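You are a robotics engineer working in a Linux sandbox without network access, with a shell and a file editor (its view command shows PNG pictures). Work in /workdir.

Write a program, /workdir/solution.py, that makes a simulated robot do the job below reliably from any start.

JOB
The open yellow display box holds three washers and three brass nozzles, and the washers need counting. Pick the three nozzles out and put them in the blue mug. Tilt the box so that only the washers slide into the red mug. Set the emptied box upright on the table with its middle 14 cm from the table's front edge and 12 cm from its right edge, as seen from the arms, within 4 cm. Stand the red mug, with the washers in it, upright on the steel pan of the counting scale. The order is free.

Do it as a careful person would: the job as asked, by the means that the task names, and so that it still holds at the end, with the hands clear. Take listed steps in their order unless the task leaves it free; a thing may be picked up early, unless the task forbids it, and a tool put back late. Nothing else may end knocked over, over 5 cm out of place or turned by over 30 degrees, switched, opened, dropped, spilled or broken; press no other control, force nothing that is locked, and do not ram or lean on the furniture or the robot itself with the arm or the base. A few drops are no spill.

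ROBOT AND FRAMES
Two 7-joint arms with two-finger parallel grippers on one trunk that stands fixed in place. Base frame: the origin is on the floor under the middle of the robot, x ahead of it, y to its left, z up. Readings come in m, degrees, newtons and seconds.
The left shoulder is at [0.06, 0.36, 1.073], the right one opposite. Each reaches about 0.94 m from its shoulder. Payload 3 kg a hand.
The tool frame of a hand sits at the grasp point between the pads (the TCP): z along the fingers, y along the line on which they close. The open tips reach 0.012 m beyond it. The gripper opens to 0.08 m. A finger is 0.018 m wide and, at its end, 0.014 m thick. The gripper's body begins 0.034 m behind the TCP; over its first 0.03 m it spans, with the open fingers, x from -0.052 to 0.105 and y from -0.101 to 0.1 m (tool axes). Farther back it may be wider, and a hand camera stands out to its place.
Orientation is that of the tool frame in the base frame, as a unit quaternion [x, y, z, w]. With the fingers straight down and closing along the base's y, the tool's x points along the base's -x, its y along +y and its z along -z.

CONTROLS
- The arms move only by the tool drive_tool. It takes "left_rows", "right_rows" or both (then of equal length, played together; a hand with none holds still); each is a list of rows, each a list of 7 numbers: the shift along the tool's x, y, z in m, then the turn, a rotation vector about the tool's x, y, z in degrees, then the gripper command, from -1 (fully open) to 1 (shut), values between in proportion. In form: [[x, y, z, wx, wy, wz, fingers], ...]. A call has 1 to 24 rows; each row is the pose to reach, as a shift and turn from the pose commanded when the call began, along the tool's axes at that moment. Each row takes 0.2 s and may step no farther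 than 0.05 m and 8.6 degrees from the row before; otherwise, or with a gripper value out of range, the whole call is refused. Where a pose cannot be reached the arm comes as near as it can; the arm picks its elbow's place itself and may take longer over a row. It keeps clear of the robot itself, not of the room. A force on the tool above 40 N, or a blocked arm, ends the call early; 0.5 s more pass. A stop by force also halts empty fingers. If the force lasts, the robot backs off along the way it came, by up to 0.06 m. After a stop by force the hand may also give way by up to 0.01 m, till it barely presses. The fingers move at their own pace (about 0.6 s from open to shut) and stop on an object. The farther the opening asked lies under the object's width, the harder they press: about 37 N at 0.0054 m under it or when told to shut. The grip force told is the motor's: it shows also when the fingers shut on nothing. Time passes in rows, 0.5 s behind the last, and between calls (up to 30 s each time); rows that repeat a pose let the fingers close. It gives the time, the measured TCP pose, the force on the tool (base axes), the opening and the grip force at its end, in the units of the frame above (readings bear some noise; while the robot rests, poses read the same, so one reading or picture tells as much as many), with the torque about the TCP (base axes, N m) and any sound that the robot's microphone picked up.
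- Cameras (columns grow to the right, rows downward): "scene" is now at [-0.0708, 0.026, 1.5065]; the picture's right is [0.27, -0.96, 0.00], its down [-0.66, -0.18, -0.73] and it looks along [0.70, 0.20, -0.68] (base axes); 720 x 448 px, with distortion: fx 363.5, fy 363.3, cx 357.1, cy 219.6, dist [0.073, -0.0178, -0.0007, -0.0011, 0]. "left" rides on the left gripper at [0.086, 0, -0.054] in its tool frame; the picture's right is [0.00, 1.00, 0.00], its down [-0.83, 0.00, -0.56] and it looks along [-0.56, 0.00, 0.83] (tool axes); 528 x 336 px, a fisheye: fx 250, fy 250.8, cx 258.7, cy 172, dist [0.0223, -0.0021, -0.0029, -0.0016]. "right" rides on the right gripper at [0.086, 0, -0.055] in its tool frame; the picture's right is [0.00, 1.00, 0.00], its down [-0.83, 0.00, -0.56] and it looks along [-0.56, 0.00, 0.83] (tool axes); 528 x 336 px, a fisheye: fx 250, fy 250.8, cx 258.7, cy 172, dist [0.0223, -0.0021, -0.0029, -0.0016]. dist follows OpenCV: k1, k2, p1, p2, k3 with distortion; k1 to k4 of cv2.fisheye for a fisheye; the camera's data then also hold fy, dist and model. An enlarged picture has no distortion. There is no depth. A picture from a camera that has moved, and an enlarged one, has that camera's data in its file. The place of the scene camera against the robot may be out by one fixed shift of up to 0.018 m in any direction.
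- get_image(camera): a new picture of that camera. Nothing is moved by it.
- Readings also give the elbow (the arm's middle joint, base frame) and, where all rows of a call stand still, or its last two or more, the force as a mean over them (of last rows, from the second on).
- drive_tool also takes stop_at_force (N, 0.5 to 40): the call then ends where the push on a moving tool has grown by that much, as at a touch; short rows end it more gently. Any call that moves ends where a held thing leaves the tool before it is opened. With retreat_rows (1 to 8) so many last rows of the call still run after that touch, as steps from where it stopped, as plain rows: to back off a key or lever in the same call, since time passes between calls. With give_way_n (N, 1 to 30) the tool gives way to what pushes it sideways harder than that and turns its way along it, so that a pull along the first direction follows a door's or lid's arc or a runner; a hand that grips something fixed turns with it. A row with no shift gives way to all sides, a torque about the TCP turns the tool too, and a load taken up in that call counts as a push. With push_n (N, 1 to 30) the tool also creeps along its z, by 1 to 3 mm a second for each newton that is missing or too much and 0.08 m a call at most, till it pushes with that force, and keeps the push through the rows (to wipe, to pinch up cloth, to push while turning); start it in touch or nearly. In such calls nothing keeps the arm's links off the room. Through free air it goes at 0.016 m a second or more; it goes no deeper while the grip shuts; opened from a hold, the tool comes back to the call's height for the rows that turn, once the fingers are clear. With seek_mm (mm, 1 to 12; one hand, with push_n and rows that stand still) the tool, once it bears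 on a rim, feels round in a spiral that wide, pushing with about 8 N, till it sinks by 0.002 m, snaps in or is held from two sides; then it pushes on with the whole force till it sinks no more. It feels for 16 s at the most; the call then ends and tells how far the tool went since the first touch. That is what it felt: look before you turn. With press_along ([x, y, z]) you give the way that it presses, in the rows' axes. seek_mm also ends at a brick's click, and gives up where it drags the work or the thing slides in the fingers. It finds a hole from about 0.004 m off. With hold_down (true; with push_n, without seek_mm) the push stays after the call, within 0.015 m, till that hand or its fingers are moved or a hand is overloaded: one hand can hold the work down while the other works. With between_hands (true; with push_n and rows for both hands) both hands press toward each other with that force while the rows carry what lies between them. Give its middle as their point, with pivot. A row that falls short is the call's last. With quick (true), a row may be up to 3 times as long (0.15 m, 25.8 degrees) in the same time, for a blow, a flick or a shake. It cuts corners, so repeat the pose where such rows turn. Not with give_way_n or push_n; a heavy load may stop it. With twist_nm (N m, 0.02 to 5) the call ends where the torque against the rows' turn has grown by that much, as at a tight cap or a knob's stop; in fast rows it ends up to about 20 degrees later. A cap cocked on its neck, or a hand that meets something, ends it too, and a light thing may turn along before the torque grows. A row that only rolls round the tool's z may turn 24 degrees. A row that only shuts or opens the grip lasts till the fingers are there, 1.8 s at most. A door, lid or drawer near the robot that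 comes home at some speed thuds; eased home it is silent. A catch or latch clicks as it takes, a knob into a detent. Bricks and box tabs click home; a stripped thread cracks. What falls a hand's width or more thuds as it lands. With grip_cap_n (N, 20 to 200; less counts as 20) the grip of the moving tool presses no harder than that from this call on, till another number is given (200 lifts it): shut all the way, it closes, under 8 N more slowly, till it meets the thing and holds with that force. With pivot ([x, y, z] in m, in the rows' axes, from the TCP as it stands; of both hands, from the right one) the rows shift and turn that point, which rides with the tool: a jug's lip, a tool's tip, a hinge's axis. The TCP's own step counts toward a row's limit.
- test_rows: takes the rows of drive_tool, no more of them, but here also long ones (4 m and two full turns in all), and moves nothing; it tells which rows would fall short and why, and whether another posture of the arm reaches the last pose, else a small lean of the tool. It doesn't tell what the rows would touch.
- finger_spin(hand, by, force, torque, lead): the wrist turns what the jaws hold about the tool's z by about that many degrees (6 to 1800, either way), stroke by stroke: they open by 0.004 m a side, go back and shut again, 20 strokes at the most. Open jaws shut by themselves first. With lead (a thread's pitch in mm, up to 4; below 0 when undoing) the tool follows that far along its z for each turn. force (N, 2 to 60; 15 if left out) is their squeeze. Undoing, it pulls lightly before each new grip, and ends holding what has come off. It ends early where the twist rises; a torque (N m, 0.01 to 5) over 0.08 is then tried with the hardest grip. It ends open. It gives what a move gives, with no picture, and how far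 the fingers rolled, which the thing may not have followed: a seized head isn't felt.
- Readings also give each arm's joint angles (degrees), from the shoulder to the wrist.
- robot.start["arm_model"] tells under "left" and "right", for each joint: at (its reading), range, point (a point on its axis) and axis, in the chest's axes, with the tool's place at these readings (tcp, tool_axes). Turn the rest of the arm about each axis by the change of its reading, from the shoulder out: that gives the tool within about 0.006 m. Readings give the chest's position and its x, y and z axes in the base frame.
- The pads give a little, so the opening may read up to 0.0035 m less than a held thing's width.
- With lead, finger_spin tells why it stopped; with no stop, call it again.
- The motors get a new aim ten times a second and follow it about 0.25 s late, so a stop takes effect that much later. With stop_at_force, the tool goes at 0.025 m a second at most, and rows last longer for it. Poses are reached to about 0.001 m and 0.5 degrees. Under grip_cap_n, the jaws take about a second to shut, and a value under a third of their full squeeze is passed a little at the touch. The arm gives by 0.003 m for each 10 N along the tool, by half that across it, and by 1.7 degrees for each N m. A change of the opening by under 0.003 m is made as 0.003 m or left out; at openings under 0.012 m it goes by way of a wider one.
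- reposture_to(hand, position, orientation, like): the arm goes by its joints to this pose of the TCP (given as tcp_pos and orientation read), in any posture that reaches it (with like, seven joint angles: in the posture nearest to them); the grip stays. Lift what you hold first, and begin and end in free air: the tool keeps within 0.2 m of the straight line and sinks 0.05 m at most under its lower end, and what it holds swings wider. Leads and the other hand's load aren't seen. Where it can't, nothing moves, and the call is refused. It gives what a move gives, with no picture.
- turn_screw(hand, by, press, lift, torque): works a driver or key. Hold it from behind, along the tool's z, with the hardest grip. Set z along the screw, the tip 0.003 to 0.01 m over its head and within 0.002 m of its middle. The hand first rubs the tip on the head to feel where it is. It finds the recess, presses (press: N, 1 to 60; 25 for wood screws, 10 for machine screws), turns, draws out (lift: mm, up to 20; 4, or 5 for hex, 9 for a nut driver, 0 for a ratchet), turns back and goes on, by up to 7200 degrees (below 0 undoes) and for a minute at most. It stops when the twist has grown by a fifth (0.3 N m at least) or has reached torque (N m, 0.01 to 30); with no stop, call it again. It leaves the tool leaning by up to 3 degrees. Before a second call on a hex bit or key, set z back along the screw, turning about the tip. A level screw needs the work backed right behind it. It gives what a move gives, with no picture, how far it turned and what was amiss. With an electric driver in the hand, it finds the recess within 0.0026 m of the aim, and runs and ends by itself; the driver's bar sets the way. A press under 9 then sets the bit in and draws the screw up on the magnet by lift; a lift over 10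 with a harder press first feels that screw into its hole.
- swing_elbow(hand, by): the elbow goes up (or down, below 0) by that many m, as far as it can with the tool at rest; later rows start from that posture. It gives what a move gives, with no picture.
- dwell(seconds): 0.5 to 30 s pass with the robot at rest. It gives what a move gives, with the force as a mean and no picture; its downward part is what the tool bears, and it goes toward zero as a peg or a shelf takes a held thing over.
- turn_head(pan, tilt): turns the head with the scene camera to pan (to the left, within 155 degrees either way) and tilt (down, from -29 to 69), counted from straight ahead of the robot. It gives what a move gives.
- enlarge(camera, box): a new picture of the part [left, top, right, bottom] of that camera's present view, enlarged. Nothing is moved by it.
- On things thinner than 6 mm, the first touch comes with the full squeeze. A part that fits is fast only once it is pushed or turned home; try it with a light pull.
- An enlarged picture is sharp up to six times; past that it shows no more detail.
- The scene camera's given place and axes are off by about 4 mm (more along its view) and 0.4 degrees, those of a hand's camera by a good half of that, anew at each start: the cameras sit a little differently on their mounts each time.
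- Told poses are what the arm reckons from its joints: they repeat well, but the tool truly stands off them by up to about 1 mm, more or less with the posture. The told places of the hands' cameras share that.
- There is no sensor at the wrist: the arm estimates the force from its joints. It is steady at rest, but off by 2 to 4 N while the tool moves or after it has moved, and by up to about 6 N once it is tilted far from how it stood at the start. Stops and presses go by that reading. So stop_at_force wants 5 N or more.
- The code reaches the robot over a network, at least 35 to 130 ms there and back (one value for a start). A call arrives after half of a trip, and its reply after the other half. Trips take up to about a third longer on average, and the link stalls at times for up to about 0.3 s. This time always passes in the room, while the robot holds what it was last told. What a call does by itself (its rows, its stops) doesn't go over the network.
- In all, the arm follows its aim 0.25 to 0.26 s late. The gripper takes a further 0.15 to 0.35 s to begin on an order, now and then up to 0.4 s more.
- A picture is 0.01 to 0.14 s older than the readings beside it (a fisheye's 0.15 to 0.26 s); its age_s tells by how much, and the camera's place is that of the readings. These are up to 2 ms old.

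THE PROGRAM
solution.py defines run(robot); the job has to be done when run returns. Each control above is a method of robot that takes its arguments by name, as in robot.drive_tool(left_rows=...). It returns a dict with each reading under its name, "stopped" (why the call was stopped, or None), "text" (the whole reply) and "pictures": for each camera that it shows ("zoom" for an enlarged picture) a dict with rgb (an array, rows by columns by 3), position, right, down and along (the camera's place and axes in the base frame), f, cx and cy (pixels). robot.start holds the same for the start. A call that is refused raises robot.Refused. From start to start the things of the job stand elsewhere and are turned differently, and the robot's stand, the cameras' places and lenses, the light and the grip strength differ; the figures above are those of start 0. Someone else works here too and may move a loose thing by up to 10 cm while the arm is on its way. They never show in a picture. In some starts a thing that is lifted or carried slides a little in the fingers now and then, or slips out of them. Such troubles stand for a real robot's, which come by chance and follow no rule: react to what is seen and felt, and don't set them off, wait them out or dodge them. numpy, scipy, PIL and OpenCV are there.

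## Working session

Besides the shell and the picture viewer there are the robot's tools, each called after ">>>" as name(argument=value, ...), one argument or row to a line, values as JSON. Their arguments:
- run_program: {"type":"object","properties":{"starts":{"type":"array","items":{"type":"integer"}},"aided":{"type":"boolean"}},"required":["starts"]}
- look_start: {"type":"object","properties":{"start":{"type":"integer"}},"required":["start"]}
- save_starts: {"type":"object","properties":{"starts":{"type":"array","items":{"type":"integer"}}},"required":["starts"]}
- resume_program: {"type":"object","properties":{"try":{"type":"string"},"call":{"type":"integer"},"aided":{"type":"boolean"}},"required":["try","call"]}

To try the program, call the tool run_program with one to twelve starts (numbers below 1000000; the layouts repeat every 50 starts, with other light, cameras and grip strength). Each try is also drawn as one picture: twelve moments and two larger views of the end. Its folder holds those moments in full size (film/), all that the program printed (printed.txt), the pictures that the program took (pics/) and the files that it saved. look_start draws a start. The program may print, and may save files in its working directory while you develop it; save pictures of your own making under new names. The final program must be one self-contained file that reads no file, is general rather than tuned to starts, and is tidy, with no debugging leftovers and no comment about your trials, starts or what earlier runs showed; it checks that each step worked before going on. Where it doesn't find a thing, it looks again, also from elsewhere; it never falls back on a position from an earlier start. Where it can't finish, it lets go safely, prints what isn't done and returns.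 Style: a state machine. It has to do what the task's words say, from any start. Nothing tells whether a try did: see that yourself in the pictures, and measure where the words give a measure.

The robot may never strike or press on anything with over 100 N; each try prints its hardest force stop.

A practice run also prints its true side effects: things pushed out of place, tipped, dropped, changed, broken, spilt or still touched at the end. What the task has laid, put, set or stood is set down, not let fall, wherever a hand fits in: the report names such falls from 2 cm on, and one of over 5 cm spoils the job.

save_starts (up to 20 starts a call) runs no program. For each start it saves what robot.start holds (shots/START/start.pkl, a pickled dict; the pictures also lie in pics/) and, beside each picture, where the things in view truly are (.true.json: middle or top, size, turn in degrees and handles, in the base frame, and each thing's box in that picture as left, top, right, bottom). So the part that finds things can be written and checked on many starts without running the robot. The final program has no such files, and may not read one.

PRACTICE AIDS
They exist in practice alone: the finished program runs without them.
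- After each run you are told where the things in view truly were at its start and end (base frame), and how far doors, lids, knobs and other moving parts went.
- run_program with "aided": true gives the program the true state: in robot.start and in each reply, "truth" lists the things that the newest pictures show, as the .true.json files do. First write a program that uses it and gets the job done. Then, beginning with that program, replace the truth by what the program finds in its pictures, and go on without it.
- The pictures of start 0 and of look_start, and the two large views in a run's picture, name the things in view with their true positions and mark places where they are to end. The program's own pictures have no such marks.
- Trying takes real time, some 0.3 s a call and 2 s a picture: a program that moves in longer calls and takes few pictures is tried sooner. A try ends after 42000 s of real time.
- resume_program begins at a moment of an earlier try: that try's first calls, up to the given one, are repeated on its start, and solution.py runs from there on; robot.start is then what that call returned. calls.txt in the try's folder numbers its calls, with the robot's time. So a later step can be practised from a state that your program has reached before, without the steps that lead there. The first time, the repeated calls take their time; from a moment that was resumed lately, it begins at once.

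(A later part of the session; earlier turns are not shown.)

```bash
cd /workdir && cat src/f_job.py
```

```text
# ---------------------------------------------------------------- the job

class Job:
    """The state machine. A state is a method that does one step, checks it and returns the next state.

    inspect_box is the hub: it chooses each step from what it sees. A setback in any state leads
    to recover, and from there by way of survey back to the hub.
    """
    MOST_STATES, MOST_SETBACKS, MOST_SEARCHES, MOST_POURS = 200, 15, 3, 3
    LEFT_REACH = 0.79

    # The hand that looks, with the place, yaw and lean of its tool, for as long as things are missing.
    LOOKOUTS = [("right", (0.5, -0.2), 0, 15), ("left", (0.5, 0.25), 0, 15), ("left", (0.68, 0.17), 0, 5),
                ("left", (0.6, 0.12), 0, 5), ("left", (0.55, 0.45), -30, 20), ("left", (0.45, 0.05), -60, 20),
                ("right", (0.68, -0.2), 0, 15), ("right", (0.42, -0.3), 30, 25), ("left", (0.72, 0.3), -45, 10),
                ("right", (0.62, -0.05), 60, 15)]

    def __init__(self, robot):
        self.robot = robot
        readings = robot.dwell(seconds=0.5)
        self.left, self.right = Arm(robot, "left", readings), Arm(robot, "right", readings)
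        self.scene = Scene()
        self.setbacks = self.searches = self.pours = 0
        self.nozzles, self.hexagon, self.under_way = [], None, False
        self.delivered, self.brass = 0, 0.0
        self.failed_grips = []
        self.pour, self.strays, self.washers_seen = None, [], 0
        self.box_set_down = False

    def run(self):
        state = self.survey
        for _ in range(self.MOST_STATES):
            try:
                state = state()
            except (Setback, self.robot.Refused) as trouble:
                print(f"{state.__name__}: {trouble}")
                self.setbacks += 1
                state = self.recover if self.setbacks < self.MOST_SETBACKS else None
            if state is None:
                break
        self.finish()

    # States: getting the picture

    def survey(self):
        for hand, place, yaw, lean in self.LOOKOUTS:
            if self.scene.missing():
                arm = self.use(self.left if hand == "left" else self.right)
                arm.go_to_look(tool_pose(at_height(place, TABLE_Z + 0.34 + 0.02 * (self.setbacks % 3)), yaw, lean))
                self.scene.add_missing(arm.picture())
        if self.scene.missing() == ["red mug"] and "red mug" in self.scene.lost:
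            return self.stand_mug_up
        if self.scene.missing():
            raise Setback("not found: " + ", ".join(self.scene.missing()))
        return self.count_nozzles if self.under_way else self.inspect_box

    def inspect_box(self):
        scene = self.scene
        arm = self.use(self.nearer_arm())
        close_ups = self.look_into_box(arm)
        self.nozzles = nozzles_in_box(close_ups, scene["box"]) if self.delivered < COUNT else []
        washers = self.pours == 0 or any(washers_in_box(close_up, scene["box"]) for close_up in close_ups)
        to_pour = washers and self.pours < self.MOST_POURS and not scene.mug_on_pan()
        if washers:
            self.washers_seen = 0
        if arm is self.right and (self.nozzles or to_pour):
            return self.fetch_box
        if self.nozzles:
            return self.pick_nozzle
        if self.delivered < COUNT and self.searches < self.MOST_SEARCHES:
            return self.seek_nozzle
        if to_pour:
            return self.bring_box_to_mug
        if not scene.mug_on_pan():
            return self.carry_mug if washers else self.check_washers
        return None if scene.box_on_mark() and self.box_set_down else self.put_box_on_mark

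    def recover(self):
        for arm in (self.left, self.right):
            if arm.holding:
                arm.put_back()
            elif arm.opening == 0:
                arm.release(0.008)
            arm.park()
        return self.survey

    # States: the box

    def fetch_box(self):
        self.shift_box(self.right, self.scene.box_spot(0.14, self.left, self.LEFT_REACH - 0.06))
        return self.inspect_box

    def put_box_on_mark(self):
        arm = self.use(self.nearer_arm())
        spot = self.scene.box_spot(0.01, arm, self.LEFT_REACH)
        if level_distance(spot.point, self.scene.mark()) > 0.02:
            self.look_at(self.use(self.left), "blue mug", 0.15, 10)
            raise Setback("there is no room for the box on its mark")
        self.shift_box(arm, spot)
        return self.inspect_box

    # States: the nozzles

    def pick_nozzle(self):
        arm = self.use(self.left)
        tool, nozzle = self.plan_pick(arm)
        if tool is None:
            return self.drag_nozzle
        self.hover_over_nozzle(arm, nozzle, tool)
        self.take(arm, tool, 0.004, 0.025)
        self.hexagon, self.under_way = tool.inverse().place(nozzle.hexagon + NOZZLE_HEX / 2 * UP), True
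        return self.carry_nozzle

    def drag_nozzle(self):
        """Draws a nozzle that the fingers cannot get round into the open, under the fingertips."""
        arm, nozzle = self.left, self.nozzles[self.setbacks % len(self.nozzles)]
        tools, stroke = nozzle_drags(nozzle, self.around(nozzle))
        tool = next((tool for tool in tools if arm.ease(arm.route(tool)) > 10), None)
        if tool is None:
            raise Setback("a nozzle lies out of reach")
        self.hover_over_nozzle(arm, nozzle, tool)
        arm.open(0.0)
        if arm.feel(tool.shifted(-0.012 * UP)):
            arm.draw(stroke)
        self.failed_grips.clear()
        raise Setback("a nozzle could not be gripped where it was and had to be drawn out")

    def carry_nozzle(self):
        arm, scene = self.left, self.scene
        mug = scene["blue mug"]
        above = mug.rim + 0.06 * UP
        lifted = Pose(at_height(arm.pose.point, above[2]), arm.pose.axes)
        goal = arm.easiest(tool_pose(above, tool.yaw + 180) for tool in self.releases())
        if goal is None:
            raise Setback("the blue mug is out of reach")

        def danger(ground):
            off_edges = scene["table's corner"].inverse().place(ground)[:, :2].min(axis=1)
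            off_corners = np.linalg.norm(np.abs(scene["box"].inverse().place(ground)[:, :2]) - BOX_HALF, axis=1)
            gaps = [distances(ground, scene["red mug"].solids()), off_edges, off_corners,
                    scale_solid(scene["pan"]).distance(ground)]
            return np.array([2, 2, 1, 1]) @ np.maximum(1 - np.array(gaps) / 0.06, 0) ** 2
        arm.follow(arm.line(arm.pose, lifted, 0.7) + bowed(arm.line(lifted, goal, 0.6), danger))
        return self.carry_nozzle if self.recheck(arm, "blue mug") > 0.015 else self.lower_nozzle

    def lower_nozzle(self):
        arm = self.left
        rim = self.scene["blue mug"].rim[2]
        for tool in self.releases():
            above = Pose(at_height(tool.point, rim + 0.05), tool.axes)
            if arm.ease(arm.through([above, tool])) < 5:
                continue
            arm.move(above, 0.6)
            if not arm.feel(tool) or arm.pose.point[2] < rim - 0.008:
                arm.release(0.006)
                return self.count_nozzles
            arm.move(above, 0.6)
        raise Setback("the nozzle does not go down into the blue mug")

    def count_nozzles(self):
        arm = self.use(self.left)
        wide = self.look_at(arm, "blue mug", 0.15, 5)
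        mug = self.scene["blue mug"]
        brass = brass_in(arm.close_up(wide, circle(mug.rim, MUG_RADIUS)), mug)
        self.delivered += brass > self.brass + 0.05
        self.brass, self.under_way = brass, False
        return self.inspect_box

    def seek_nozzle(self):
        arm, scene = self.use(self.left), self.scene
        start, end = scene["box"].point, scene["blue mug"].point
        for place in arm.drops + [start + share * (end - start) for share in (0.15, 0.5, 0.9)]:
            self.nozzles = self.look_for_nozzles(arm, place)
            if self.nozzles:
                self.nozzles = self.look_for_nozzles(arm, self.nozzles[0].foot)
            if self.nozzles:
                return self.pick_nozzle
        self.searches += 1
        return self.count_nozzles

    # States: the washers

    def bring_box_to_mug(self):
        arm = self.use(self.left)
        self.look_at(arm, "red mug", 0.17, 10)
        pour = self.pour = self.plan_pour(arm)
        self.take_box(arm, pour.grip)
        path = pour.approach(self.scene["box"]) + pour.tilting(pour.READY, pour.BRINK, 4)
        arm.follow(arm.line(arm.pose, path[0], 0.5) + path[1:])
        return self.empty_box

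    def empty_box(self):
        if self.watch_red_mug() > 0.015:
            raise Setback("the red mug has been moved")
        self.left.follow(self.pour.tilting(self.pour.BRINK, self.pour.EMPTY, 1.5))
        self.pours += 1
        self.robot.dwell(seconds=1)
        return self.set_box_down

    def set_box_down(self):
        arm, pour = self.use(self.left), self.pour
        for spot in (self.scene.box_spot(0.02, arm, self.LEFT_REACH), self.scene["box"]):
            path = pour.tilting(pour.EMPTY, pour.READY, 5) + pour.approach(spot)[::-1]
            if arm.ease(path + arm.line(path[-1], spot @ pour.grip.tool)) > 5:
                break
        arm.follow(path)
        self.leave_box(arm, pour.grip, spot)
        return self.inspect_box

    def check_washers(self):
        arm = self.use(self.left)
        wide = self.look_at(arm, "red mug", 0.15, 5)
        mug = self.scene["red mug"]
        self.washers_seen = len(washers_in_mug(arm.close_up(wide, circle(mug.rim, MUG_RADIUS)), mug))
        self.strays = []
        return self.seek_washers if self.washers_seen < COUNT else self.carry_mug

    def seek_washers(self):
        """Washers can cover each other in the mug, so the table has to tell whether one is missing."""
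        arm, scene = self.left, self.scene
        front = scene["table's corner"].place(grid((0.14,), np.linspace(0.12, 0.84, 5), (0,)))
        views = [(scene["red mug"].point, turn) for turn in self.turns()]
        views += [(place, 0) for place in (scene["box"].point, scene["blue mug"].point, *front)]
        for place, turn in views:
            goal = arm.viewpoint(place, 0.24, 5, turn)
            if goal is not None and self.washers_seen + len(self.strays) < COUNT:
                arm.go_to_look(goal)
                close_up = arm.close_up(arm.picture(), circle(place, 0.15))
                found = washers_on_table(close_up, place, scene.solids(), scene["pan"])
                self.strays += [new for new in found if all(level_distance(new, old) > 0.012 for old in self.strays)]
        return self.return_washers if self.strays and self.pours < self.MOST_POURS else self.carry_mug

    def return_washers(self):
        """Puts the washers that missed the mug back into the box, to be poured again."""
        arm, box, left_over = self.left, self.scene["box"], list(self.strays)
        goal = arm.easiest(tool_pose(box.point + 0.027 * UP, box.yaw + turn) for turn in (0, 180, 90, 270))
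        while goal is not None and (tool := self.plan_washer_pick(arm, left_over)) is not None:
            arm.open(WIDE_OPENING)
            arm.go(tool.shifted(0.03 * UP))
            self.take(arm, tool, 0.012, 0.028)
            arm.go(goal, 0.6)
            arm.release(0.008)
            left_over = [place for place in left_over if level_distance(place, tool.point) > WASHER_RADIUS]
        return self.inspect_box if len(left_over) < len(self.strays) else self.carry_mug

    def carry_mug(self):
        arm, scene = self.use(self.left), self.scene
        for turn in (0, -90, -160):
            self.look_at(arm, "red mug", 0.17, 10, turn)
            if scene["red mug"].handle is not None:
                break
        else:
            raise Setback("the red mug's handle does not show")
        grip, end = self.plan_mug_carry(arm)
        arm.open(GRIP_OPENING)
        arm.go(grip.shifted(scene["red mug"].point + 0.07 * UP))
        if self.recheck(arm, "red mug") > 0.015:
            raise Setback("the red mug has been moved")
        self.take(arm, grip.shifted(scene["red mug"].point), 0.002, 0.009)
        above = (end @ grip).shifted(0.025 * UP)
        arm.follow(arm.through([Pose(at_height(arm.pose.point, above.point[2]), grip.axes), above], 0.5))
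        arm.set_down(end @ grip)
        scene.seen["red mug"] = Mug(end.point)
        self.look_at(arm, "red mug", 0.15, 35)
        if not scene.mug_on_pan():
            raise Setback("the red mug does not stand on the pan")
        return self.inspect_box

    def stand_mug_up(self):
        """Tips the red mug back onto its foot after it has fallen on its side."""
        mug = self.look_for_lying_mug(self.use(self.left))
        arm, (outside, inside, *tipping) = self.plan_tipping(mug)
        self.use(arm).open(0.0)
        arm.go(outside)
        if arm.feel(inside):
            raise Setback("the fingers do not go into the lying mug")
        arm.follow(tipping)
        self.scene.seen["red mug"] = Mug(mug.place([-MUG_HEIGHT / 2 - MUG_INNER, 0, 0]))
        self.look_at(self.use(self.left), "red mug", 0.2, 10)
        return self.survey

    def finish(self):
        for arm in (self.left, self.right):
            with suppress(Setback, self.robot.Refused):
                if arm.holding:
                    arm.put_back()
            with suppress(Setback, self.robot.Refused):
                if arm.holding:
                    arm.feel(Pose(at_height(arm.pose.point, TABLE_Z), arm.pose.axes))
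                if arm.opening == 0:
                    arm.release()
                arm.park()
        checks = {"three nozzles in the blue mug": self.delivered >= COUNT,
                  "the washers in the red mug": self.washers_seen and not self.strays,
                  "the box on its mark": self.scene.box_on_mark(),
                  "the red mug on the scale's pan": self.scene.mug_on_pan()}
        undone = [what for what, done in checks.items() if not done]
        if undone:
            print("Not done: " + "; ".join(undone))
        elif self.washers_seen < COUNT:
            print(f"All steps are done. Only {self.washers_seen} of the washers can be told apart in the red mug, "
                  "but none shows in the box or on the table.")
        else:
            print("The job is done.")

    # Looking

    def use(self, arm):
        """Takes the other arm out of this one's way."""
        (self.right if arm is self.left else self.left).park()
        return arm

    def nearer_arm(self):
        near = level_distance(self.scene["box"].point, self.left.shoulder) < self.LEFT_REACH
        return self.left if near else self.right

    def turns(self):
        """Two sides to look from, which change after each setback and each fruitless search."""
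        return np.array([-60, -165]) + 45 * ((self.setbacks + self.searches) % 3)

    def look_at(self, arm, name, height, slant, turn=0):
        """A picture aimed at the thing's rim, from higher up and other sides if it does not show at first."""
        for higher, aside in ((0, 0), (0, 0), (0.1, 0), (0.1, -70), (0, 0)):
            thing = self.scene[name]
            rim = thing.point + (BOX_HEIGHT if name == "box" else MUG_HEIGHT) * UP
            arm.aim(rim, height + higher, slant, turn + aside)
            picture = arm.picture()
            moved = self.scene.update(name, picture)
            if moved is not None and moved < 0.03 and not higher:
                return picture
        return self.scene.lose(name)

    def recheck(self, arm, name):
        """Tells how far the thing has moved, as seen from where the hand hovers or else from higher up."""
        for _ in range(3):
            moved = self.scene.update(name, arm.picture())
            if moved is not None:
                return moved
            arm.move(arm.pose.shifted(0.04 * UP))
        raise Setback(f"the {name} does not show under the hand")

    def look_into_box(self, arm):
        """Close-ups of the box from two sides. Where it shows in both also tells how the camera sits."""
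        scene, wides, close_ups = self.scene, [], []
        for turn in self.turns():
            wides.append(self.look_at(arm, "box", 0.2, 20, turn))
            close_ups.append(arm.close_up(wides[-1], scene["box"].place(BOX_POINTS)))
        shift = camera_shift(wides, scene["box"])
        if shift is None or np.linalg.norm(arm.camera_shift + shift) > 0.016:
            raise Setback("the box does not show at the same place from two sides")
        arm.camera_shift += shift
        for picture in wides + close_ups:
            picture.position += picture.tool.axes @ shift
        for wide in wides:
            scene.update("box", wide)
            for mug in MUGS:
                scene.update(mug, wide, least=0.03)
        return close_ups

    def look_for_nozzles(self, arm, place):
        """The nozzles on the table around the place, as seen from two sides."""
        close_ups = []
        for turn in self.turns():
            arm.aim(place, 0.24, 15, turn)
            close_ups.append(arm.close_up(arm.picture(), circle(place, 0.15)))
            close_ups[-1].hide(self.scene["box"].place(1.04 * BOX_POINTS))
        return nozzles_on_table(close_ups, place, self.scene.solids())

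    def look_for_lying_mug(self, arm):
        """The red mug on its side, as seen from straight above it."""
        for place in [self.scene.lost["red mug"].point] + arm.drops:
            for height, radius in ((0.36, 0.24), (0.26, 0.1)):
                arm.aim(place, height, 0, self.turns()[0])
                mug = find_lying_mug(arm.close_up(arm.picture(), circle(place, radius)), place)
                if mug is None:
                    break
                place = mug.point
            else:
                return mug
        raise Setback("not found: red mug")

    def watch_red_mug(self):
        """Tells how far the red mug has moved, as the free hand sees it from the side."""
        arm, rim = self.right, self.scene["red mug"].rim
        for yaws in ((105, 90, 120), (75, 60, 135)):
            goal = arm.easiest(view_pose(rim, yaw, 0.37, slant) for slant in (52, 56) for yaw in yaws)
            if goal is not None:
                arm.go_to_look(goal)
                moved = self.scene.update("red mug", arm.close_up(arm.picture(), circle(rim, 0.15)), least=0.015)
                if moved is not None:
                    return moved
        return 0.0

    # Choosing and taking grips

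    def merit(self, tool, solids, enough, hand=OPEN_HAND):
        """Millimetres of room for the open hand, as far as they count; less for a grip that has failed."""
        failed = sum(1 + (np.linalg.norm(tool.axes - other.axes) < 0.5)
                     for other in self.failed_grips if np.linalg.norm(tool.point - other.point) < 0.015)
        return 1000 * min(clearance(tool.place(hand), solids), enough) - 5 * failed

    def around(self, nozzle):
        return self.scene.solids() + [solid for other in self.nozzles if other is not nozzle for solid in other.solids()]

    def plan_pick(self, arm):
        """The best grip that has room for the fingers, and its nozzle; None twice if there is none."""
        options = [(cost, tool, nozzle) for nozzle in self.nozzles for cost, tool in nozzle_grips(nozzle)]
        best, best_merit = (None, None), -np.inf
        for cost, tool, nozzle in sorted(options, key=lambda option: option[0]):
            if 12 - cost <= best_merit:
                break
            room = self.merit(tool, self.around(nozzle), 0.012)
            if room > 2.5 and room - cost > best_merit and arm.ease(arm.route(tool)) > 10:
                best, best_merit = (tool, nozzle), room - cost
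        return best

    def plan_washer_pick(self, arm, places):
        """A grip on one of the washers at these places that has room for the fingers, or None."""
        for place in places:
            solids = self.scene.solids() + [Solid(other + WASHER_THICK * UP, (0, 0), 0, WASHER_RADIUS)
                                            for other in places if other is not place]
            tool = arm.easiest(tool for tool in washer_grips(place) if self.merit(tool, solids, 0.012, WIDE_HAND) > 3)
            if tool is not None:
                return tool
        return None

    def hover_over_nozzle(self, arm, nozzle, tool):
        arm.open(GRIP_OPENING)
        arm.go(Pose(at_height(tool.point, TABLE_Z + 0.11), tool.axes))
        if nozzle.foot[2] > TABLE_Z and self.recheck(arm, "box") > 0.007:
            raise Setback("the box has been moved")

    def take(self, arm, tool, thinnest, thickest):
        self.failed_grips.append(tool)
        arm.take(tool, thinnest, thickest)
        self.failed_grips.pop()

    def take_box(self, arm, grip):
        planned = self.scene["box"]
        arm.open(GRIP_OPENING)
        arm.go((planned @ grip.tool).shifted(0.07 * UP))
        if self.recheck(arm, "box") > 0.012 or abs(self.scene["box"].yaw - planned.yaw) > 8:
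            raise Setback("the box has been moved")
        tool = self.scene["box"] @ grip.tool
        arm.move(tool.shifted(0.045 * UP), 0.6)
        self.take(arm, tool, 0.001, 0.006)
        self.box_set_down = False

    def leave_box(self, arm, grip, spot):
        self.scene.seen["box"] = spot
        arm.set_down(spot @ grip.tool)
        self.box_set_down = True

    def shift_box(self, arm, spot):
        """Carries the box level to the spot: just above the table, or over the mugs where one is near the way."""
        box, solids = self.scene["box"], self.scene.solids(but="box")
        contents = [solid for nozzle in self.nozzles for solid in nozzle.solids()]
        way = np.linspace(box.place(BOX_POINTS), spot.place(BOX_POINTS), 12)
        lift = 0.015 if clearance(way, solids) > min(0.025, clearance(way[0], solids) - 0.003) else MUG_HEIGHT + 0.025

        def path(grip):
            return [(place @ grip.tool).shifted(lift * UP) for place in (box, spot)]

        def merit(grip):
            start, end = box @ grip.tool, spot @ grip.tool
            ease = arm.ease(arm.route(start) + arm.through(path(grip) + [end], start=start))
            return (min(self.merit(start, solids, 0.03), self.merit(end, solids, 0.03)) + min(ease, 30)
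                    + 3 * self.merit(start, solids + contents, 0.01) - 100 * np.hypot(*grip.tool.point[:2]))
        grip = max(wall_grips((0, 1, -1), 0), key=merit)
        self.take_box(arm, grip)
        box = self.scene["box"]
        arm.follow(arm.through(path(grip), 0.5))
        self.leave_box(arm, grip, spot)

    def releases(self):
        return nozzle_releases(self.scene["blue mug"], -self.hexagon[0], -60 - 120 * self.delivered)

    def plan_pour(self, arm):
        """The grip and the way to pour that leave the most room to the hand and to the arm's joints."""
        box, mug, solids = self.scene["box"], self.scene["red mug"], self.scene.solids(but="box")
        best, best_merit = None, -np.inf
        for grip in wall_grips((0,), -15):
            tool = box @ grip.tool
            angles, ease = arm.linkage.follow(arm.angles, arm.route(tool) + arm.line(tool, tool.shifted(0.1 * UP)))
            if angles is None or clearance(tool.place(OPEN_HAND), solids) < 0.005:
                continue
            for turn in (-90, -105, -75, -120, -60, 90, 105, 75, 120):
                pour = Pour(grip, mug, arm.outward(mug.point) + turn)
                path = pour.approach(box)[::2] + pour.tilting(pour.READY, pour.EMPTY, 6)
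                room = min(clearance(pose.place(HAND_POINTS), solids) for pose in path[::2])
                merit = (min(ease, arm.linkage.follow(angles, path)[1], 40) + self.merit(tool, solids, min(room, 0.025))
                         - 0.03 * abs(wrapped(pour.yaw - box.yaw)) - 10 * (turn > 0))
                if merit > best_merit and room > 0:
                    best, best_merit = pour, merit
        if best is None:
            raise Setback("the box cannot be tilted over the red mug from where it stands")
        return best

    def plan_mug_carry(self, arm):
        """A grip on the red mug, and the place on the pan that the arm reaches with it."""
        mug, pan, solids = self.scene["red mug"], self.scene["pan"], self.scene.solids(but="red mug")
        near_side = arm.outward(pan.point) + 180

        def merit(grip):
            tool = grip.shifted(mug.point)
            return (self.merit(tool, solids, 0.03) + min(arm.ease(arm.route(tool)), 30)
                    - 0.05 * abs(wrapped(bearing(grip.point) - near_side)) - 0.05 * abs(wrapped(tool.yaw - 90)))
        for enough, grip in product((10, 2), sorted(rim_grips(mug), key=merit, reverse=True)[:8]):
            lifted = grip.shifted(at_height(mug.point, PAN_Z + 0.025))
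            angles, _ = arm.linkage.follow(arm.angles, arm.route(lifted))
            for back, turn in product((0, 0.015, 0.03), (0, 30, -30, 60, -60)):
                end = upright(pan.point + back * heading(near_side), near_side + turn - bearing(grip.point))
                path = arm.through([(end @ grip).shifted(z * UP) for z in (0.025, 0, 0.05)], start=lifted)
                if angles is not None and arm.linkage.follow(angles, path)[1] > enough:
                    return grip, end
        raise Setback("the red mug cannot be carried to the pan")

    def plan_tipping(self, mug):
        """An arm and a path with which the lying mug can be stood up."""
        solids = self.scene.solids(but="red mug")
        for arm, path in product((self.left, self.right), mug_tippings(mug)):
            path = [path[0].shifted(-0.04 * path[0].axes[:, 2])] + path
            points = np.array([tool.place(SHUT_HAND) for tool in path])
            if (min(clearance(points, solids), points[..., 2].min() - TABLE_Z) > 0.003
                    and arm.ease(arm.route(path[0]) + path) > 5):
                return arm, path
        raise Setback("there is no room to stand the red mug up")


def run(robot):
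    Job(robot).run()
```

```bash
cd /workdir && cat src/d_find.py src/e_plan.py
```

```text
# ---------------------------------------------------------------- finding the things

# Each finder takes a picture; those for loose things also take the last sighting, if there is one,
# to search around. It returns None where the thing does not show.

WORK_AREA = (np.array([0.6, 0.1]), np.array([0.4, 0.6]))
FRONT_RIGHT = np.array([0.45, -0.2])

# Circles about a mug's axis, by their place along it and their radius: behind it, on its wall, on its rim, ahead.
LYING_HOOPS = [(-0.044, 0.039), (-0.033, 0.039), (0, 0.04), (0.032, 0.041), (0.038, 0.042), (0.045, 0.042)]


def find_corner(picture):
    """The table's front right corner, with x away from the front edge and y away from the right one."""
    patch = Patch(FRONT_RIGHT, 0.36, 0.004)
    table = np.nanmedian(picture.sample(picture.red, Patch([0.5, 0], (0.15, 0.25), 0.01).points(TABLE_Z)))
    warmth = ramp(picture.sample(picture.red, patch.points(TABLE_Z)), table - 0.17, table - 0.02)

    def edges(first, last):
        return [lambda x, y: (first <= x) & (x <= last) & (0 <= y) & (y <= 0.16),
                lambda x, y: (first <= y) & (y <= last) & (0 <= x) & (x <= 0.16)]

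    strips = [(1, shape) for shape in edges(0.001, 0.017)] + [(-1, shape) for shape in edges(-0.017, -0.001)]
    yaws = np.arange(-20, 21, 1.0)
    corner, score = patch.best([np.prod([np.maximum(sign * patch.mean_over(warmth, shape, 0.18, yaw), 0)
                                         for sign, shape in strips], axis=0) ** 0.25 for yaw in yaws], yaws, TABLE_Z)
    return corner if score > 0.5 else None


def box_outline(box, camera):
    """Points on the box's outline as the camera sees it, and the outward directions there."""
    half = np.r_[BOX_HALF, BOX_HEIGHT / 2]
    points, outward = [], []
    for along, first, second in product(range(3), (-1, 1), (-1, 1)):
        edge, one, other = np.roll(np.eye(3), -along, axis=0) * [[1], [first], [second]]
        local = (one + other + np.linspace(-0.9, 0.9, 15)[:, None] * edge) * half + half[2] * UP
        sight = local - box.inverse().place(camera)
        if (sight[0] @ one) * (sight[0] @ other) < 0:
            across = np.cross(sight, edge)
            across *= (np.sign(across @ (one + other)) / np.linalg.norm(across, axis=1))[:, None]
            points.append(local)
            outward.append(across @ box.axes.T)
    return np.vstack(points), np.vstack(outward)


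def fit_box(picture, box, frame, freedom):
    """Fits the box's outline to the edge of the yellow; None if too little of it is seen.

    The freedom tells how far it may be shifted along (m) and turned about (degrees) the frame's axes.
    """
    def moved(by):
        by = by * freedom
        return frame @ Pose(by[:3], Rotation.from_rotvec(by[3:], degrees=True).as_matrix()) @ frame.inverse() @ box

    by = np.zeros(6)
    for reach in (0.014, 0.007, 0.004):
        local, outward = box_outline(moved(by), picture.position)
        offsets = np.arange(-reach, reach, 0.0004)
        probes = moved(by).place(local)[:, None] + offsets[:, None] * outward[:, None]
        yellow = ramp(picture.sample(picture.yellow, probes), 0.24, 0.56)
        drop = np.nan_to_num(-gaussian_filter1d(yellow, 2, axis=1, order=1) / 0.2)
        clear = drop.max(axis=1) > 0.5
        if clear.sum() < 12:
            return None
        edge = probes[np.arange(len(local)), drop.argmax(axis=1)]

        def misses(by):
            return np.r_[((moved(by).place(local) - edge) * outward).sum(axis=1)[clear] / 0.0007, by]
        by = least_squares(misses, by, loss="soft_l1").x
    seen = np.isfinite(yellow).all(axis=1).sum()
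    return moved(by) if (np.abs(misses(by)[:-6]) < 2).sum() > max(12, 0.5 * seen) else None


def find_box(picture, near=None):
    """The upright box: the one rectangle of its size that is yellow at both its foot and its rim."""
    patch = Patch(*WORK_AREA, 0.004) if near is None else Patch(near.point, 0.22, 0.004)
    yellow = np.minimum(*(ramp(picture.sample(picture.yellow, patch.points(TABLE_Z + z)), 0.3, 0.52)
                          for z in (0, BOX_HEIGHT)))
    yaws = np.arange(-90, 90, 5.0)
    box, score = patch.best([patch.mean_over(yellow, band(BOX_HALF, -0.03, -0.001), 0.12, yaw)
                             - patch.mean_over(yellow, band(BOX_HALF, 0.001, 0.015), 0.12, yaw)
                             for yaw in yaws], yaws, TABLE_Z)
    if score < 0.9:
        return None
    box = fit_box(picture, box, box, np.array([0.02, 0.02, 0.0005, 0, 0, 20]))
    return box and upright(at_height(box.point, TABLE_Z), wrapped(box.yaw, near.yaw if near else 0, 180))


def rim_scores(picture, patch, z):
    """For each place, how much of a mug's dark rim runs round it at that height; 1 at the most."""
    light = picture.sample(picture.light, patch.points(z))
    scores = []
    for way in np.arange(0, 180, 22.5):
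        down, right, _ = 0.004 / patch.step * heading(way)
        sides = [cv2.warpAffine(light, np.array([[1, 0, sign * right], [0, 1, sign * down]]), light.shape[::-1],
                                borderValue=np.nan) for sign in (-1, 1)]
        darker = (np.minimum(*sides) + np.mean(sides, axis=0)) / 2 - light
        scores.append(patch.mean_over(np.tanh(darker / 0.15), arcs(MUG_RADIUS, 0.0011, 0.2), 0.046, way))
    return np.mean(scores, axis=0)


def enamel(picture, colour, points):
    """How clearly that colour of enamel shows at the points, from 0 to 1."""
    red, yellow = picture.sample(picture.red, points), picture.sample(picture.yellow, points)
    strength = np.minimum(red, red - yellow + 0.2) if colour == "red" else 0.2 - 0.75 * (red + yellow)
    return np.nan_to_num(ramp(strength, 0.28, 0.5) / 2 + 0.5)


def mug_looks(picture, foot, colour):
    """How much of the colour shows on the wall and on the handle of a mug standing there, and the handle's way."""
    turns = np.arange(0, 360, 5.0)
    ways = heading(turns)[:, None]
    wall = foot + MUG_INNER * ways + np.linspace(0.01, 0.065, 8)[:, None] * UP
    wall = wall[((picture.position - wall)[:, 0] * ways[:, 0]).sum(axis=1) > 0.01]
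    bow = foot + HANDLE_BOW[:, :1] * ways + HANDLE_BOW[:, 1:] * UP
    sight = picture.position - bow
    rising = [bow + sight * share * (foot[2] + MUG_HEIGHT - bow[..., 2:]) / sight[..., 2:] for share in (0, 0.5, 1)]
    sinking = [bow - sight * share * (bow[..., 2:] - foot[2]) / sight[..., 2:] for share in (0.3, 0.6, 1)]
    apart = np.linalg.norm((np.array(rising + sinking) - foot)[..., :2], axis=-1).min(axis=0) > MUG_RADIUS
    on_wall, on_bow = (enamel(picture, colour, points) for points in (wall, bow))
    on_bow = gaussian_filter1d((on_bow * apart).mean(axis=1), 1, mode="wrap")
    return on_wall.sum() / max(on_wall.size, 80), on_bow.max(), turns[on_bow.argmax()] if on_bow.max() > 0.4 else None


def mug_colour(picture, foot):
    """The colour on the wall of a mug standing there, else that on its handle, and the handle's way."""
    looks = {colour: mug_looks(picture, foot, colour) for colour in ("red", "blue")}
    for part in (0, 1):
        colour = max(looks, key=lambda colour: looks[colour][part])
        if looks[colour][part] > 0.3:
            return colour, looks[colour][2]
    return None, None


def find_mug(colour, picture, near=None):
    """The upright mug of that colour, by its rim. One that is still where it was need not show its colour."""
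    z = TABLE_Z if near is None else near.point[2]
    rim = z + MUG_HEIGHT - 0.002
    patch = Patch(*WORK_AREA, 0.0015) if near is None else Patch(near.point, 0.2, 0.0015)
    scores = np.max([rim_scores(picture, patch, rim + off) for off in (-0.004, 0.004)], axis=0)
    for _ in range(4):
        place, _ = patch.best([scores], [0], z)
        scores[np.linalg.norm(patch.points(z) - place.point, axis=-1) < MUG_RADIUS] = 0
        fine = Patch(place.point, 0.06, 0.0007)
        place, score = fine.best([rim_scores(picture, fine, rim + off) - 15 * abs(off)
                                  for off in np.linspace(-0.006, 0.006, 7)], np.zeros(7), z)
        shown, handle = mug_colour(picture, place.point)
        unmoved = near is not None and level_distance(place.point, near.point) < 0.02
        if score > 0.28 and (shown == colour or shown is None and unmoved):
            return Mug(place.point, near.handle if unmoved and handle is None else handle)
    return None


def find_lying_mug(picture, near):
    """The red mug on its side, by its wall and its dark rim: the place under its middle, with x toward its mouth."""
    patch = Patch(near, 0.25, 0.003)
    red = enamel(picture, "red", patch.points(TABLE_Z + MUG_RADIUS))
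    place, _ = patch.best([patch.mean_over(red, ring(0, MUG_RADIUS), MUG_RADIUS)], [0], TABLE_Z)
    fine, yaws, scores = Patch(place.point, 0.016, 0.002), np.arange(0, 360, 4.0), []
    arc = np.roll(heading(np.linspace(15, 165, 9)), 1, axis=-1)
    hoops = np.array([[x, 0, MUG_RADIUS] + radius * arc for x, radius in LYING_HOOPS])
    for yaw in yaws:
        points = fine.points(TABLE_Z) + upright(np.zeros(3), yaw).place(hoops)[:, :, None, None]
        behind, *wall, rim, ahead = enamel(picture, "red", points).mean(axis=1)
        light = picture.sample(picture.light, points[-3:])
        darker = np.nan_to_num(np.tanh((np.minimum(light[0], light[2]) - light[1]) / 0.3))
        scores.append(np.mean(wall, axis=0) - (behind + rim + ahead) / 3 + 0.5 * darker.mean(axis=0))
    mug, score = fine.best(scores, yaws, TABLE_Z)
    DEBUG['score'] = score; DEBUG['scores'] = np.array(scores).max(axis=(1, 2))
    return mug if score > 0.8 else None


def find_pan(picture):
    """The top of the scale's pan: a smooth, colourless rectangle, brighter than all around it. Its x points away."""
    patch = Patch(*WORK_AREA, 0.004)
    light, yellow = (picture.sample(image, patch.points(PAN_Z)) for image in (picture.light, picture.yellow))
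    bright = np.maximum(light - np.nanmedian(light), 0) * (ramp(yellow, 0.15, 0.08) + 1) / 2
    rough = np.minimum(np.hypot(*np.gradient(light)), 0.1)
    yaws = np.arange(-90, 90, 3.0)
    pan, score = patch.best([patch.mean_over(bright, band(PAN_HALF, -0.03, 0.002), 0.18, yaw)
                             - patch.mean_over(bright, band(PAN_HALF, 0.006, 0.02), 0.18, yaw)
                             - 5 * patch.mean_over(rough, band(PAN_HALF, -0.1, -0.015), 0.18, yaw)
                             for yaw in yaws], yaws, PAN_Z)
    return pan if score > 0.33 else None


# What shows where on a nozzle, from the middle of its tip: (cue, height, shape, weight).
UPRIGHT_TIP, LYING_TIP = ring(0, 0.005), block(-0.009, 0.009, 0.004)
LYING_HEXAGON = block(-NOZZLE_GRIP, NOZZLE_HEX - NOZZLE_GRIP, 0.009)
LYING_FLANKS = band((0.01, 0.005), 0.002, 0.007)
NOZZLE_IN_BOX = ([("not yellow", NOZZLE_GRIP, UPRIGHT_TIP, 1), ("not yellow", NOZZLE_GRIP, ring(0.008, 0.013), -0.4)],
                 [("not yellow", NOZZLE_LYING, LYING_TIP, 0.9), ("not yellow", NOZZLE_LYING, LYING_FLANKS, -0.4),
                  ("edges", NOZZLE_LYING, block(-NOZZLE_GRIP - 0.002, -0.014, 0.013), 0.15)])
NOZZLE_ON_TABLE = ([("yellow", 0.01, ring(0, 0.0105), 0.9), ("yellow", 0.01, ring(0.016, 0.021), -0.5),
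                    ("yellow", NOZZLE_GRIP, UPRIGHT_TIP, -0.4), ("bright", NOZZLE_GRIP, UPRIGHT_TIP, 0.2)],
                   [("yellow", NOZZLE_LYING, LYING_HEXAGON, 0.7), ("yellow", NOZZLE_LYING, LYING_FLANKS, -0.2),
                    ("bright", NOZZLE_LYING, LYING_TIP, 0.6), ("bright", NOZZLE_LYING, LYING_FLANKS, -0.1)])


def nozzle_cues(picture, spot):
    """Images from -1 to 1 of what sets a nozzle off from the box's floor or from the table."""
    scale = picture.focal[0] / np.linalg.norm(picture.position - spot)
    light = np.nan_to_num(picture.light)
    pale = cv2.GaussianBlur(np.nan_to_num(ramp(picture.yellow, 0.72, 0.5), nan=-1), (0, 0), 0.0005 * scale)
    raised = cv2.morphologyEx(light, cv2.MORPH_TOPHAT, disk(0.03 * scale))
    return {"yellow": ramp(picture.yellow - np.nanmedian(picture.yellow), 0.12, 0.3),
            "not yellow": cv2.morphologyEx(pale, cv2.MORPH_OPEN, disk(0.0098 * scale)),
            "bright": np.minimum(ramp(raised, 0.05, 0.25), ramp(picture.yellow, 0.7, 0.45)),
            "edges": ramp(np.hypot(*np.gradient(picture.light)) * scale, 0, 100)}


def find_nozzles(pictures, patch, floor, looks, possible):
    """The nozzles on that floor which show at the same place in two of the pictures.

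    possible(points) tells where a part of one can be at all.
    """
    ways = np.arange(0, 360, 10.0)
    places = patch.points(floor)
    scores = []
    for picture in pictures:
        cues = nozzle_cues(picture, at_height(patch.middle, floor))
        views = {(cue, z): picture.sample(cues[cue], patch.points(floor + z)) for cue, z, _, _ in sum(looks, [])}
        scores.append([sum(weight * patch.mean_over(views[cue, z], shape, 0.04, way) for cue, z, shape, weight in look)
                       for look, way in [(looks[0], 0)] + [(looks[1], way) for way in ways]])
    second, first = np.sort(scores, axis=0)[-2:]
    scores = (0.75 * second + 0.25 * first) * possible(places)
    scores[1:] *= [possible(places - (NOZZLE_GRIP - 0.003) * heading(way)) for way in ways]
    nozzles = []
    while len(nozzles) < COUNT and scores.max() > 0.86:
        pose, row, column = np.unravel_index(scores.argmax(), scores.shape)
        nozzle = Nozzle(places[row, column], ways[pose - 1] if pose else None)
        nozzles.append(nozzle)
        tip, hexagon = (np.linalg.norm(places - part, axis=-1) for part in (nozzle.foot, nozzle.hexagon))
        scores[:, (tip < 0.014) | (hexagon < 0.014)] = 0
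        for score, way in zip(scores[1:], ways):
            score[np.linalg.norm(places - 0.027 * heading(way) - nozzle.hexagon, axis=-1) < 0.016] = 0
    return nozzles


def nozzles_in_box(pictures, box):
    def inside(points):
        return (np.abs(box.inverse().place(points)[..., :2]) < BOX_HALF - 0.006).all(axis=-1)
    return find_nozzles(pictures, Patch(box.point, 0.11, 0.001), TABLE_Z + BOX_FLOOR, NOZZLE_IN_BOX, inside)


def nozzles_on_table(pictures, middle, solids):
    def free(points):
        return distances(points, solids) > 0.002
    return find_nozzles(pictures, Patch(middle, 0.16, 0.0013), TABLE_Z, NOZZLE_ON_TABLE, free)


def find_washers(picture, middle, half, floor, least):
    """The places of the washers that lie flat on that floor, by their outer and inner edges.

    The edges of one that has been found do not count for the next.
    """
    patch = Patch(middle, half, 0.0006)
    points = patch.points(floor + WASHER_THICK)
    slopes = np.array([np.gradient(cv2.GaussianBlur(picture.sample(image, points), (0, 0), 1))
                       for image in (picture.light, picture.yellow)])
    radii, ways = (WASHER_RADIUS, WASHER_RADIUS / 2), np.arange(0, 180, 15.0)
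    steep = np.array([np.hypot(*np.tensordot(heading(way)[:2], slopes, (0, 1))) for way in ways])
    edges = np.tanh((steep - 1.5 * np.roll(steep, len(ways) // 2, axis=0)) / 0.03)
    washers = []
    while len(washers) < COUNT:
        rounds = [np.mean([patch.mean_over(edge, arcs(radius, 0.0007, 0.15), 0.014, way)
                           for edge, way in zip(edges, ways)], axis=0) for radius in radii]
        place, score = patch.best([np.min(rounds, axis=0)], [0], floor)
        if score < least:
            break
        washers.append(place.point)
        off = np.linalg.norm((points - place.point)[..., :2], axis=-1)
        edges[:, np.min([np.abs(off - radius) for radius in radii], axis=0) < 0.0016] = 0
    return washers


def washers_in_box(picture, box):
    return [place for place in find_washers(picture, box.point, 0.1, TABLE_Z + BOX_FLOOR, 0.3)
            if (np.abs(box.inverse().place(place)[:2]) < BOX_HALF - 0.008).all()]


def washers_in_mug(picture, mug):
    return find_washers(picture, mug.point, MUG_RADIUS, mug.point[2] + MUG_FLOOR, 0.34)


def washers_on_table(picture, middle, solids, pan):
    """Leaves out the strip along the scale, whose bolted feet look much like washers."""
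    return [place for place in find_washers(picture, middle, 0.15, TABLE_Z, 0.42)
            if clearance(place, solids) > 0.005 and scale_solid(pan).distance(place) > 0.02]


def camera_shift(pictures, box):
    """How far the camera sits off its place, in tool axes, from where the box shows from different sides."""
    fits = [fit_box(picture, box, box, np.array([0.02, 0.02, 0.02, 0, 0, 20])) for picture in pictures]
    if not all(fits):
        return None
    terms = np.vstack([np.c_[np.eye(3)[:, :2], -picture.tool.axes] for picture in pictures])
    return np.linalg.lstsq(terms, np.concatenate([fit.point - TABLE_Z * UP for fit in fits]), rcond=None)[0][2:]


def brass_in(picture, mug):
    """The share of the mug's floor that nozzles cover, as seen from above."""
    patch = Patch(mug.point, MUG_INNER, 0.001)
    yellow = picture.sample(picture.yellow, patch.points(mug.point[2] + 0.025))
    inside = np.linalg.norm(patch.offsets, axis=-1) < MUG_INNER - 0.003
    return float(np.mean(yellow[inside] > np.nanpercentile(yellow[inside], 15) + 0.17))


# ---------------------------------------------------------------- what has been seen

MUGS = ("red mug", "blue mug")


class Scene:
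    """The last sighting of each thing, by name."""
    FINDERS = {"table's corner": find_corner, "pan": find_pan, "box": find_box,
               "red mug": partial(find_mug, "red"), "blue mug": partial(find_mug, "blue")}

    def __init__(self):
        self.seen, self.lost = {}, {}

    def __getitem__(self, name):
        return self.seen[name]

    def missing(self):
        return [name for name in self.FINDERS if name not in self.seen]

    def add_missing(self, picture):
        """Takes in those of the missing things that the picture shows steeply enough to place them."""
        for name in self.missing():
            thing = self.FINDERS[name](picture)
            if thing is None and name == "red mug" and "pan" in self.seen:
                thing = self.FINDERS[name](picture, Mug(self["pan"].point))
            if thing and level_distance(thing.point, picture.position) < 0.93 * (picture.position - thing.point)[2]:
                self.seen[name] = thing

    def update(self, name, picture, least=0.0):
        """Tells how far the thing shows from its last sighting, and notes it if that is over the least.

        Tells None if it does not show, or seems to have gone where a mug stands.
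        """
        thing = self.FINDERS[name](picture, self[name])
        if thing is None:
            return None
        moved = level_distance(thing.point, self[name].point)
        if moved > 0.03 and any(level_distance(thing.point, self[mug].point) < 0.06 for mug in MUGS if mug != name):
            return None
        if moved >= least:
            self.seen[name] = thing
        return moved

    def lose(self, name):
        self.lost[name] = self.seen.pop(name)
        raise Setback(f"the {name} does not show where it was")

    def solids(self, but=None):
        shapes = {"pan": lambda pan: [scale_solid(pan)], "box": box_solids, "red mug": Mug.solids, "blue mug": Mug.solids}
        return [solid for name, shape in shapes.items() if name != but for solid in shape(self[name])]

    def mark(self):
        return self["table's corner"].place([*BOX_MARK, 0])

    def box_on_mark(self):
        return "box" in self.seen and "table's corner" in self.seen and level_distance(self["box"].point, self.mark()) < 0.025

    def mug_on_pan(self):
        return ("red mug" in self.seen and "pan" in self.seen
                and (np.abs(self["pan"].inverse().place(self["red mug"].point)) < [*(PAN_HALF - MUG_RADIUS), 0.01]).all())

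    def box_spot(self, room, arm, reach):
        """A place for the box near its mark that has that room around it and is within the arm's reach."""
        corner, solids = self["table's corner"], self.solids(but="box")
        yaw = wrapped(corner.yaw, self["box"].yaw, 90)

        def merit(spot):
            return (min(clearance(spot.place(BOX_POINTS), solids), room) - 0.1 * level_distance(spot.point, self.mark())
                    - 3 * max(level_distance(spot.point, arm.shoulder) - reach, 0))
        places = corner.place(grid(np.arange(0.11, 0.32, 0.01), np.arange(0.11, 0.32, 0.01), (0,)))
        return max((upright(place, yaw) for place in places), key=merit)


# ---------------------------------------------------------------- grips and paths

LEANS = (0, 20, -20, 35, -35)


def nozzle_grips(nozzle):
    """Tool poses that pinch the nozzle's tip, each after its cost for leaning and for being off the best spot."""
    yaws, above = (range(0, 360, 15), 0.006) if nozzle.lying is None else ((nozzle.lying, nozzle.lying + 180), 0.008)
    for yaw, lean, ahead in product(yaws, LEANS, (0, 0.004, -0.004)):
        cost = 0.1 * abs(lean) + 600 * abs(ahead) + 0.01 * abs(wrapped(yaw + 90))
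        tool = tool_pose(nozzle.tip + ahead * heading(yaw), yaw, lean)
        yield cost, tool.shifted(above * tool.axes[:, 2] / tool.axes[2, 2])


def nozzle_drags(nozzle, solids):
    """Poses of the shut hand on top of the nozzle, the roomiest first, and the stroke that leads into the open."""
    steps = np.linspace(0.005, 0.035, 4)[:, None]
    way = max(heading(np.arange(0, 360, 15)), key=lambda way: distances(nozzle.hexagon + steps * way, solids).mean())
    tools = [tool_pose(nozzle.top + FINGERTIP * UP + 0.005 * way, yaw, lean)
             for lean, yaw in product(LEANS, range(0, 360, 15))]
    return sorted(tools, key=lambda tool: -min(clearance(tool.place(SHUT_HAND), solids), 0.008)), 0.03 * way


def nozzle_releases(mug, ahead, first):
    """Tool poses that hold a nozzle in the mug, off to one side after the other.

    Its hexagon is that far ahead of the tool, the way the camera looks. Only the slim ends of the
    fingers go below the rim, as the knuckles would wedge in the mug.
    """
    aside = np.clip(0.021 - abs(ahead), -0.006, 0.004)
    lean = 9 if abs(ahead) < 0.006 else 0
    for side, way in product(first + np.array([0, 120, 240, 60, 180, 300]), (1, -1)):
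        if way * ahead > -0.006:
            tool = tool_pose(mug.rim + aside * heading(side), side + 90 - 90 * way, -lean * way)
            yield tool.shifted(0.017 * tool.axes[:, 2])


def washer_grips(place):
    """Tool poses that pinch a flat washer by its edge with the lowest end of the fingertips, the upright ones first."""
    for lean, yaw in product(LEANS, range(0, 360, 15)):
        tool = tool_pose(place, yaw, lean)
        yield tool.shifted(tool.axes @ [0.007 * np.sign(tool.axes[2, 0].round(3)), 0, -FINGERTIP - 0.0005])


def bowed(path, danger):
    """The level path, bowed sideways as far as it pays to have less danger under it."""
    across = heading(bearing(path[-1].point - path[0].point) + 90)
    t = eased(len(path))[:, None]
    shifts = [3 * t * (1 - t) * (early * (1 - t) + late * t) * across
              for early, late in product(np.linspace(-0.3, 0.3, 21), repeat=2)]
    ground = np.array([at_height(pose.point, TABLE_Z) for pose in path])
    best = min(shifts, key=lambda shift: danger(ground + shift).mean() + 0.1 * np.abs(shift).max())
    return [pose.shifted(shift) for pose, shift in zip(path, best)]


@dataclass
class WallGrip:
    """The tool in the box's frame, and the signs of the corner that lies opposite."""
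    tool: Pose
    corner: np.ndarray


def wall_grips(places, lean):
    """Pinches on the box's walls; the places are shares of the way from a wall's middle to its end."""
    half = np.r_[BOX_HALF, 0]
    for wall, side, place in product((0, 90, 180, 270), (-90, 90), places):
        out, along = heading(wall).round(), heading(wall + side).round()
        point = out * (half - BOX_WALL / 2) + place * along * (half - 0.03) + (BOX_HEIGHT - 0.011) * UP
        yield WallGrip(tool_pose(point, wall - side, lean), -(out + along))


def rim_grips(mug):
    """Pinches on the mug's rim away from its handle, in a frame at its foot."""
    for at, side in product(range(0, 360, 15), (-90, 90)):
        if abs(wrapped(at - mug.handle)) >= 45:
            yield tool_pose((MUG_INNER + 0.002) * heading(at) + (MUG_HEIGHT - 0.012) * UP, at + side)


def mug_tippings(mug):
    """Paths on which the shut fingers reach into a lying mug's mouth and tip it up over the edge of its foot."""
    edge, lip = np.array([-MUG_HEIGHT / 2, 0, 0]), np.array([MUG_HEIGHT, 0, MUG_RADIUS + MUG_INNER])
    for lean, roll, half_turn in product((35, 25, 12), (0, 25, -25, 50, -50, 90), (0, 180)):
        hand = tool_pose(edge, 0, lean) @ upright([np.abs(heading(roll)) @ [-0.011, -0.015, 0], 0, 0.008], roll + half_turn)
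        yield [mug @ hand.shifted(rotation((0, -1, 0), tilt) @ lip) for tilt in range(-4, 60, 2)]


class Pour:
    """Tool poses that tilt the box over the corner opposite the grip, with that corner's lip over the mug."""
    READY, BRINK, EMPTY = 50, 80, 122

    def __init__(self, grip, mug, toward):
        self.grip = grip
        self.lip = grip.corner * np.r_[BOX_HALF, 0] + BOX_HEIGHT * UP
        self.hinge = heading(bearing(grip.corner) + 90)
        self.yaw = toward - bearing(grip.corner)
        self.spot = mug.rim - 0.02 * heading(toward)

    def tool_at(self, tilt, spot, yaw):
        axes = rotation(UP, yaw) @ rotation(self.hinge, tilt)
        cosine = np.cos(np.radians(tilt))
        height = self.spot[2] + 0.011 + cosine * (BOX_HEIGHT + 0.008 if cosine > 0 else 0.014)
        return Pose(at_height(spot, height) - axes @ self.lip, axes) @ self.grip.tool

    def approach(self, box):
        """From level above a place of the box to the first tilt at the mug."""
        start = box.place(self.lip)
        turn = wrapped(self.yaw - box.yaw)
        steps = max(level_distance(start, self.spot) / 0.02, np.hypot(turn, self.READY) / 4)
        return [self.tool_at(self.READY * t, start + t * (self.spot - start), box.yaw + t * turn)
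                for t in np.r_[0, eased(int(1.5 * steps) + 1)]]

    def tilting(self, first, last, step):
        return [self.tool_at(tilt, self.spot, self.yaw)
                for tilt in np.linspace(first, last, int(abs(last - first) / step) + 1)]
```

>>> resume_program(
  try="044_start79",
  call=176,
)

```text
start 79: the program crashed; ended at 456 s after 20 calls; force stops 0; side effects: none; picture: runs/047_start79/film.png
truly, at the start (base frame, m): glue nozzle middle [0.725, -0.12, 0.766], turned 90.0 degrees; enamel mug middle [0.519, 0.27, 0.78], turned 178.0 degrees; glue nozzle middle [0.735, -0.16, 0.766], turned 90.0 degrees; glue nozzle middle [0.725, -0.2, 0.766], turned 90.0 degrees; display box middle [0.73, -0.16, 0.765], turned -90.0 degrees; enamel mug middle [0.499, 0.09, 0.78], turned -173.0 degrees; washer middle [0.765, -0.2, 0.745], turned 90.0 degrees; washer middle [0.695, -0.16, 0.745], turned 90.0 degrees; washer middle [0.765, -0.12, 0.745], turned 90.0 degrees; packing table middle [0.85, 0.52, 0.37], turned 90.0 degrees; scale pan top [0.825, 0.14, 0.82], turned -90.0 degrees; counting scale article dial middle [0.67, 0.245, 0.801], turned to 0.0 degrees (shut 0.0, open 120.0); counting scale tare button middle [0.654, 0.14, 0.796], slid to -0.0 (shut 0.0, open 0.004); counting scale power switch middle [0.64, 0.025, 0.804], turned to -0.0 degrees (shut 0.0, open 56.0); counting scale pan middle [0.825, 0.14, 0.819], slid to 0.0015 (shut 0.0, open 0.016)
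truly, at the end (base frame, m): glue nozzle middle [0.52, 0.274, 0.766], turned -36.0 degrees; enamel mug middle [0.519, 0.269, 0.78], turned 178.0 degrees; glue nozzle middle [0.558, 0.262, 0.766], turned 114.0 degrees; glue nozzle middle [0.541, 0.286, 0.766], turned -140.0 degrees; display box middle [0.491, -0.18, 0.765], turned -90.0 degrees; enamel mug middle [0.487, 0.086, 0.78], turned 174.0 degrees; washer middle [0.479, 0.082, 0.748], turned -83.0 degrees; washer middle [0.483, 0.068, 0.745], turned -26.0 degrees; washer middle [0.478, 0.092, 0.745], turned 26.0 degrees; packing table middle [0.85, 0.52, 0.37], turned 90.0 degrees; scale pan top [0.825, 0.14, 0.82], turned -90.0 degrees
truly, parts that move: counting scale article dial turns from 0 (shut) to 120 (open) degrees: 0 at the start, 0 to 0 on the way, 0 at the end; counting scale tare button slides from 0 (shut) to 4 (open) mm: -0 at the start, -0 to -0 on the way, -0 at the end; counting scale power switch turns from 0 (shut) to 56 (open) degrees: -0 at the start, -0 to -0 on the way, -0 at the end; counting scale pan slides from 0 (shut) to 16 (open) mm: 1.5 at the start, 1.5 to 1.5 on the way, 1.5 at the end; bag sealer time dial turns from 0 (shut) to 140 (open) degrees: 0 at the start, 0 to 0 on the way, 0 at the end; bag sealer arm turns from 0 (shut) to 20 (open) degrees: -0 at the start, -0 to -0 on the way, -0 at the end
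Traceback (most recent call last):
  File "solution.py", line 1716, in run
    _run2(robot)
    ~~~~~^^^^^^^
  File "solution.py", line 1702, in run
    try: _run(p)
         ~~~~^^^
  File "solution.py", line 1671, in run
    print(yaw, err, 'score', round(DEBUG['score'], 2), 'lean', lean, scene.seen.get("red mug"))
                                   ~~~~~^^^^^^^^^
KeyError: 'score'
```

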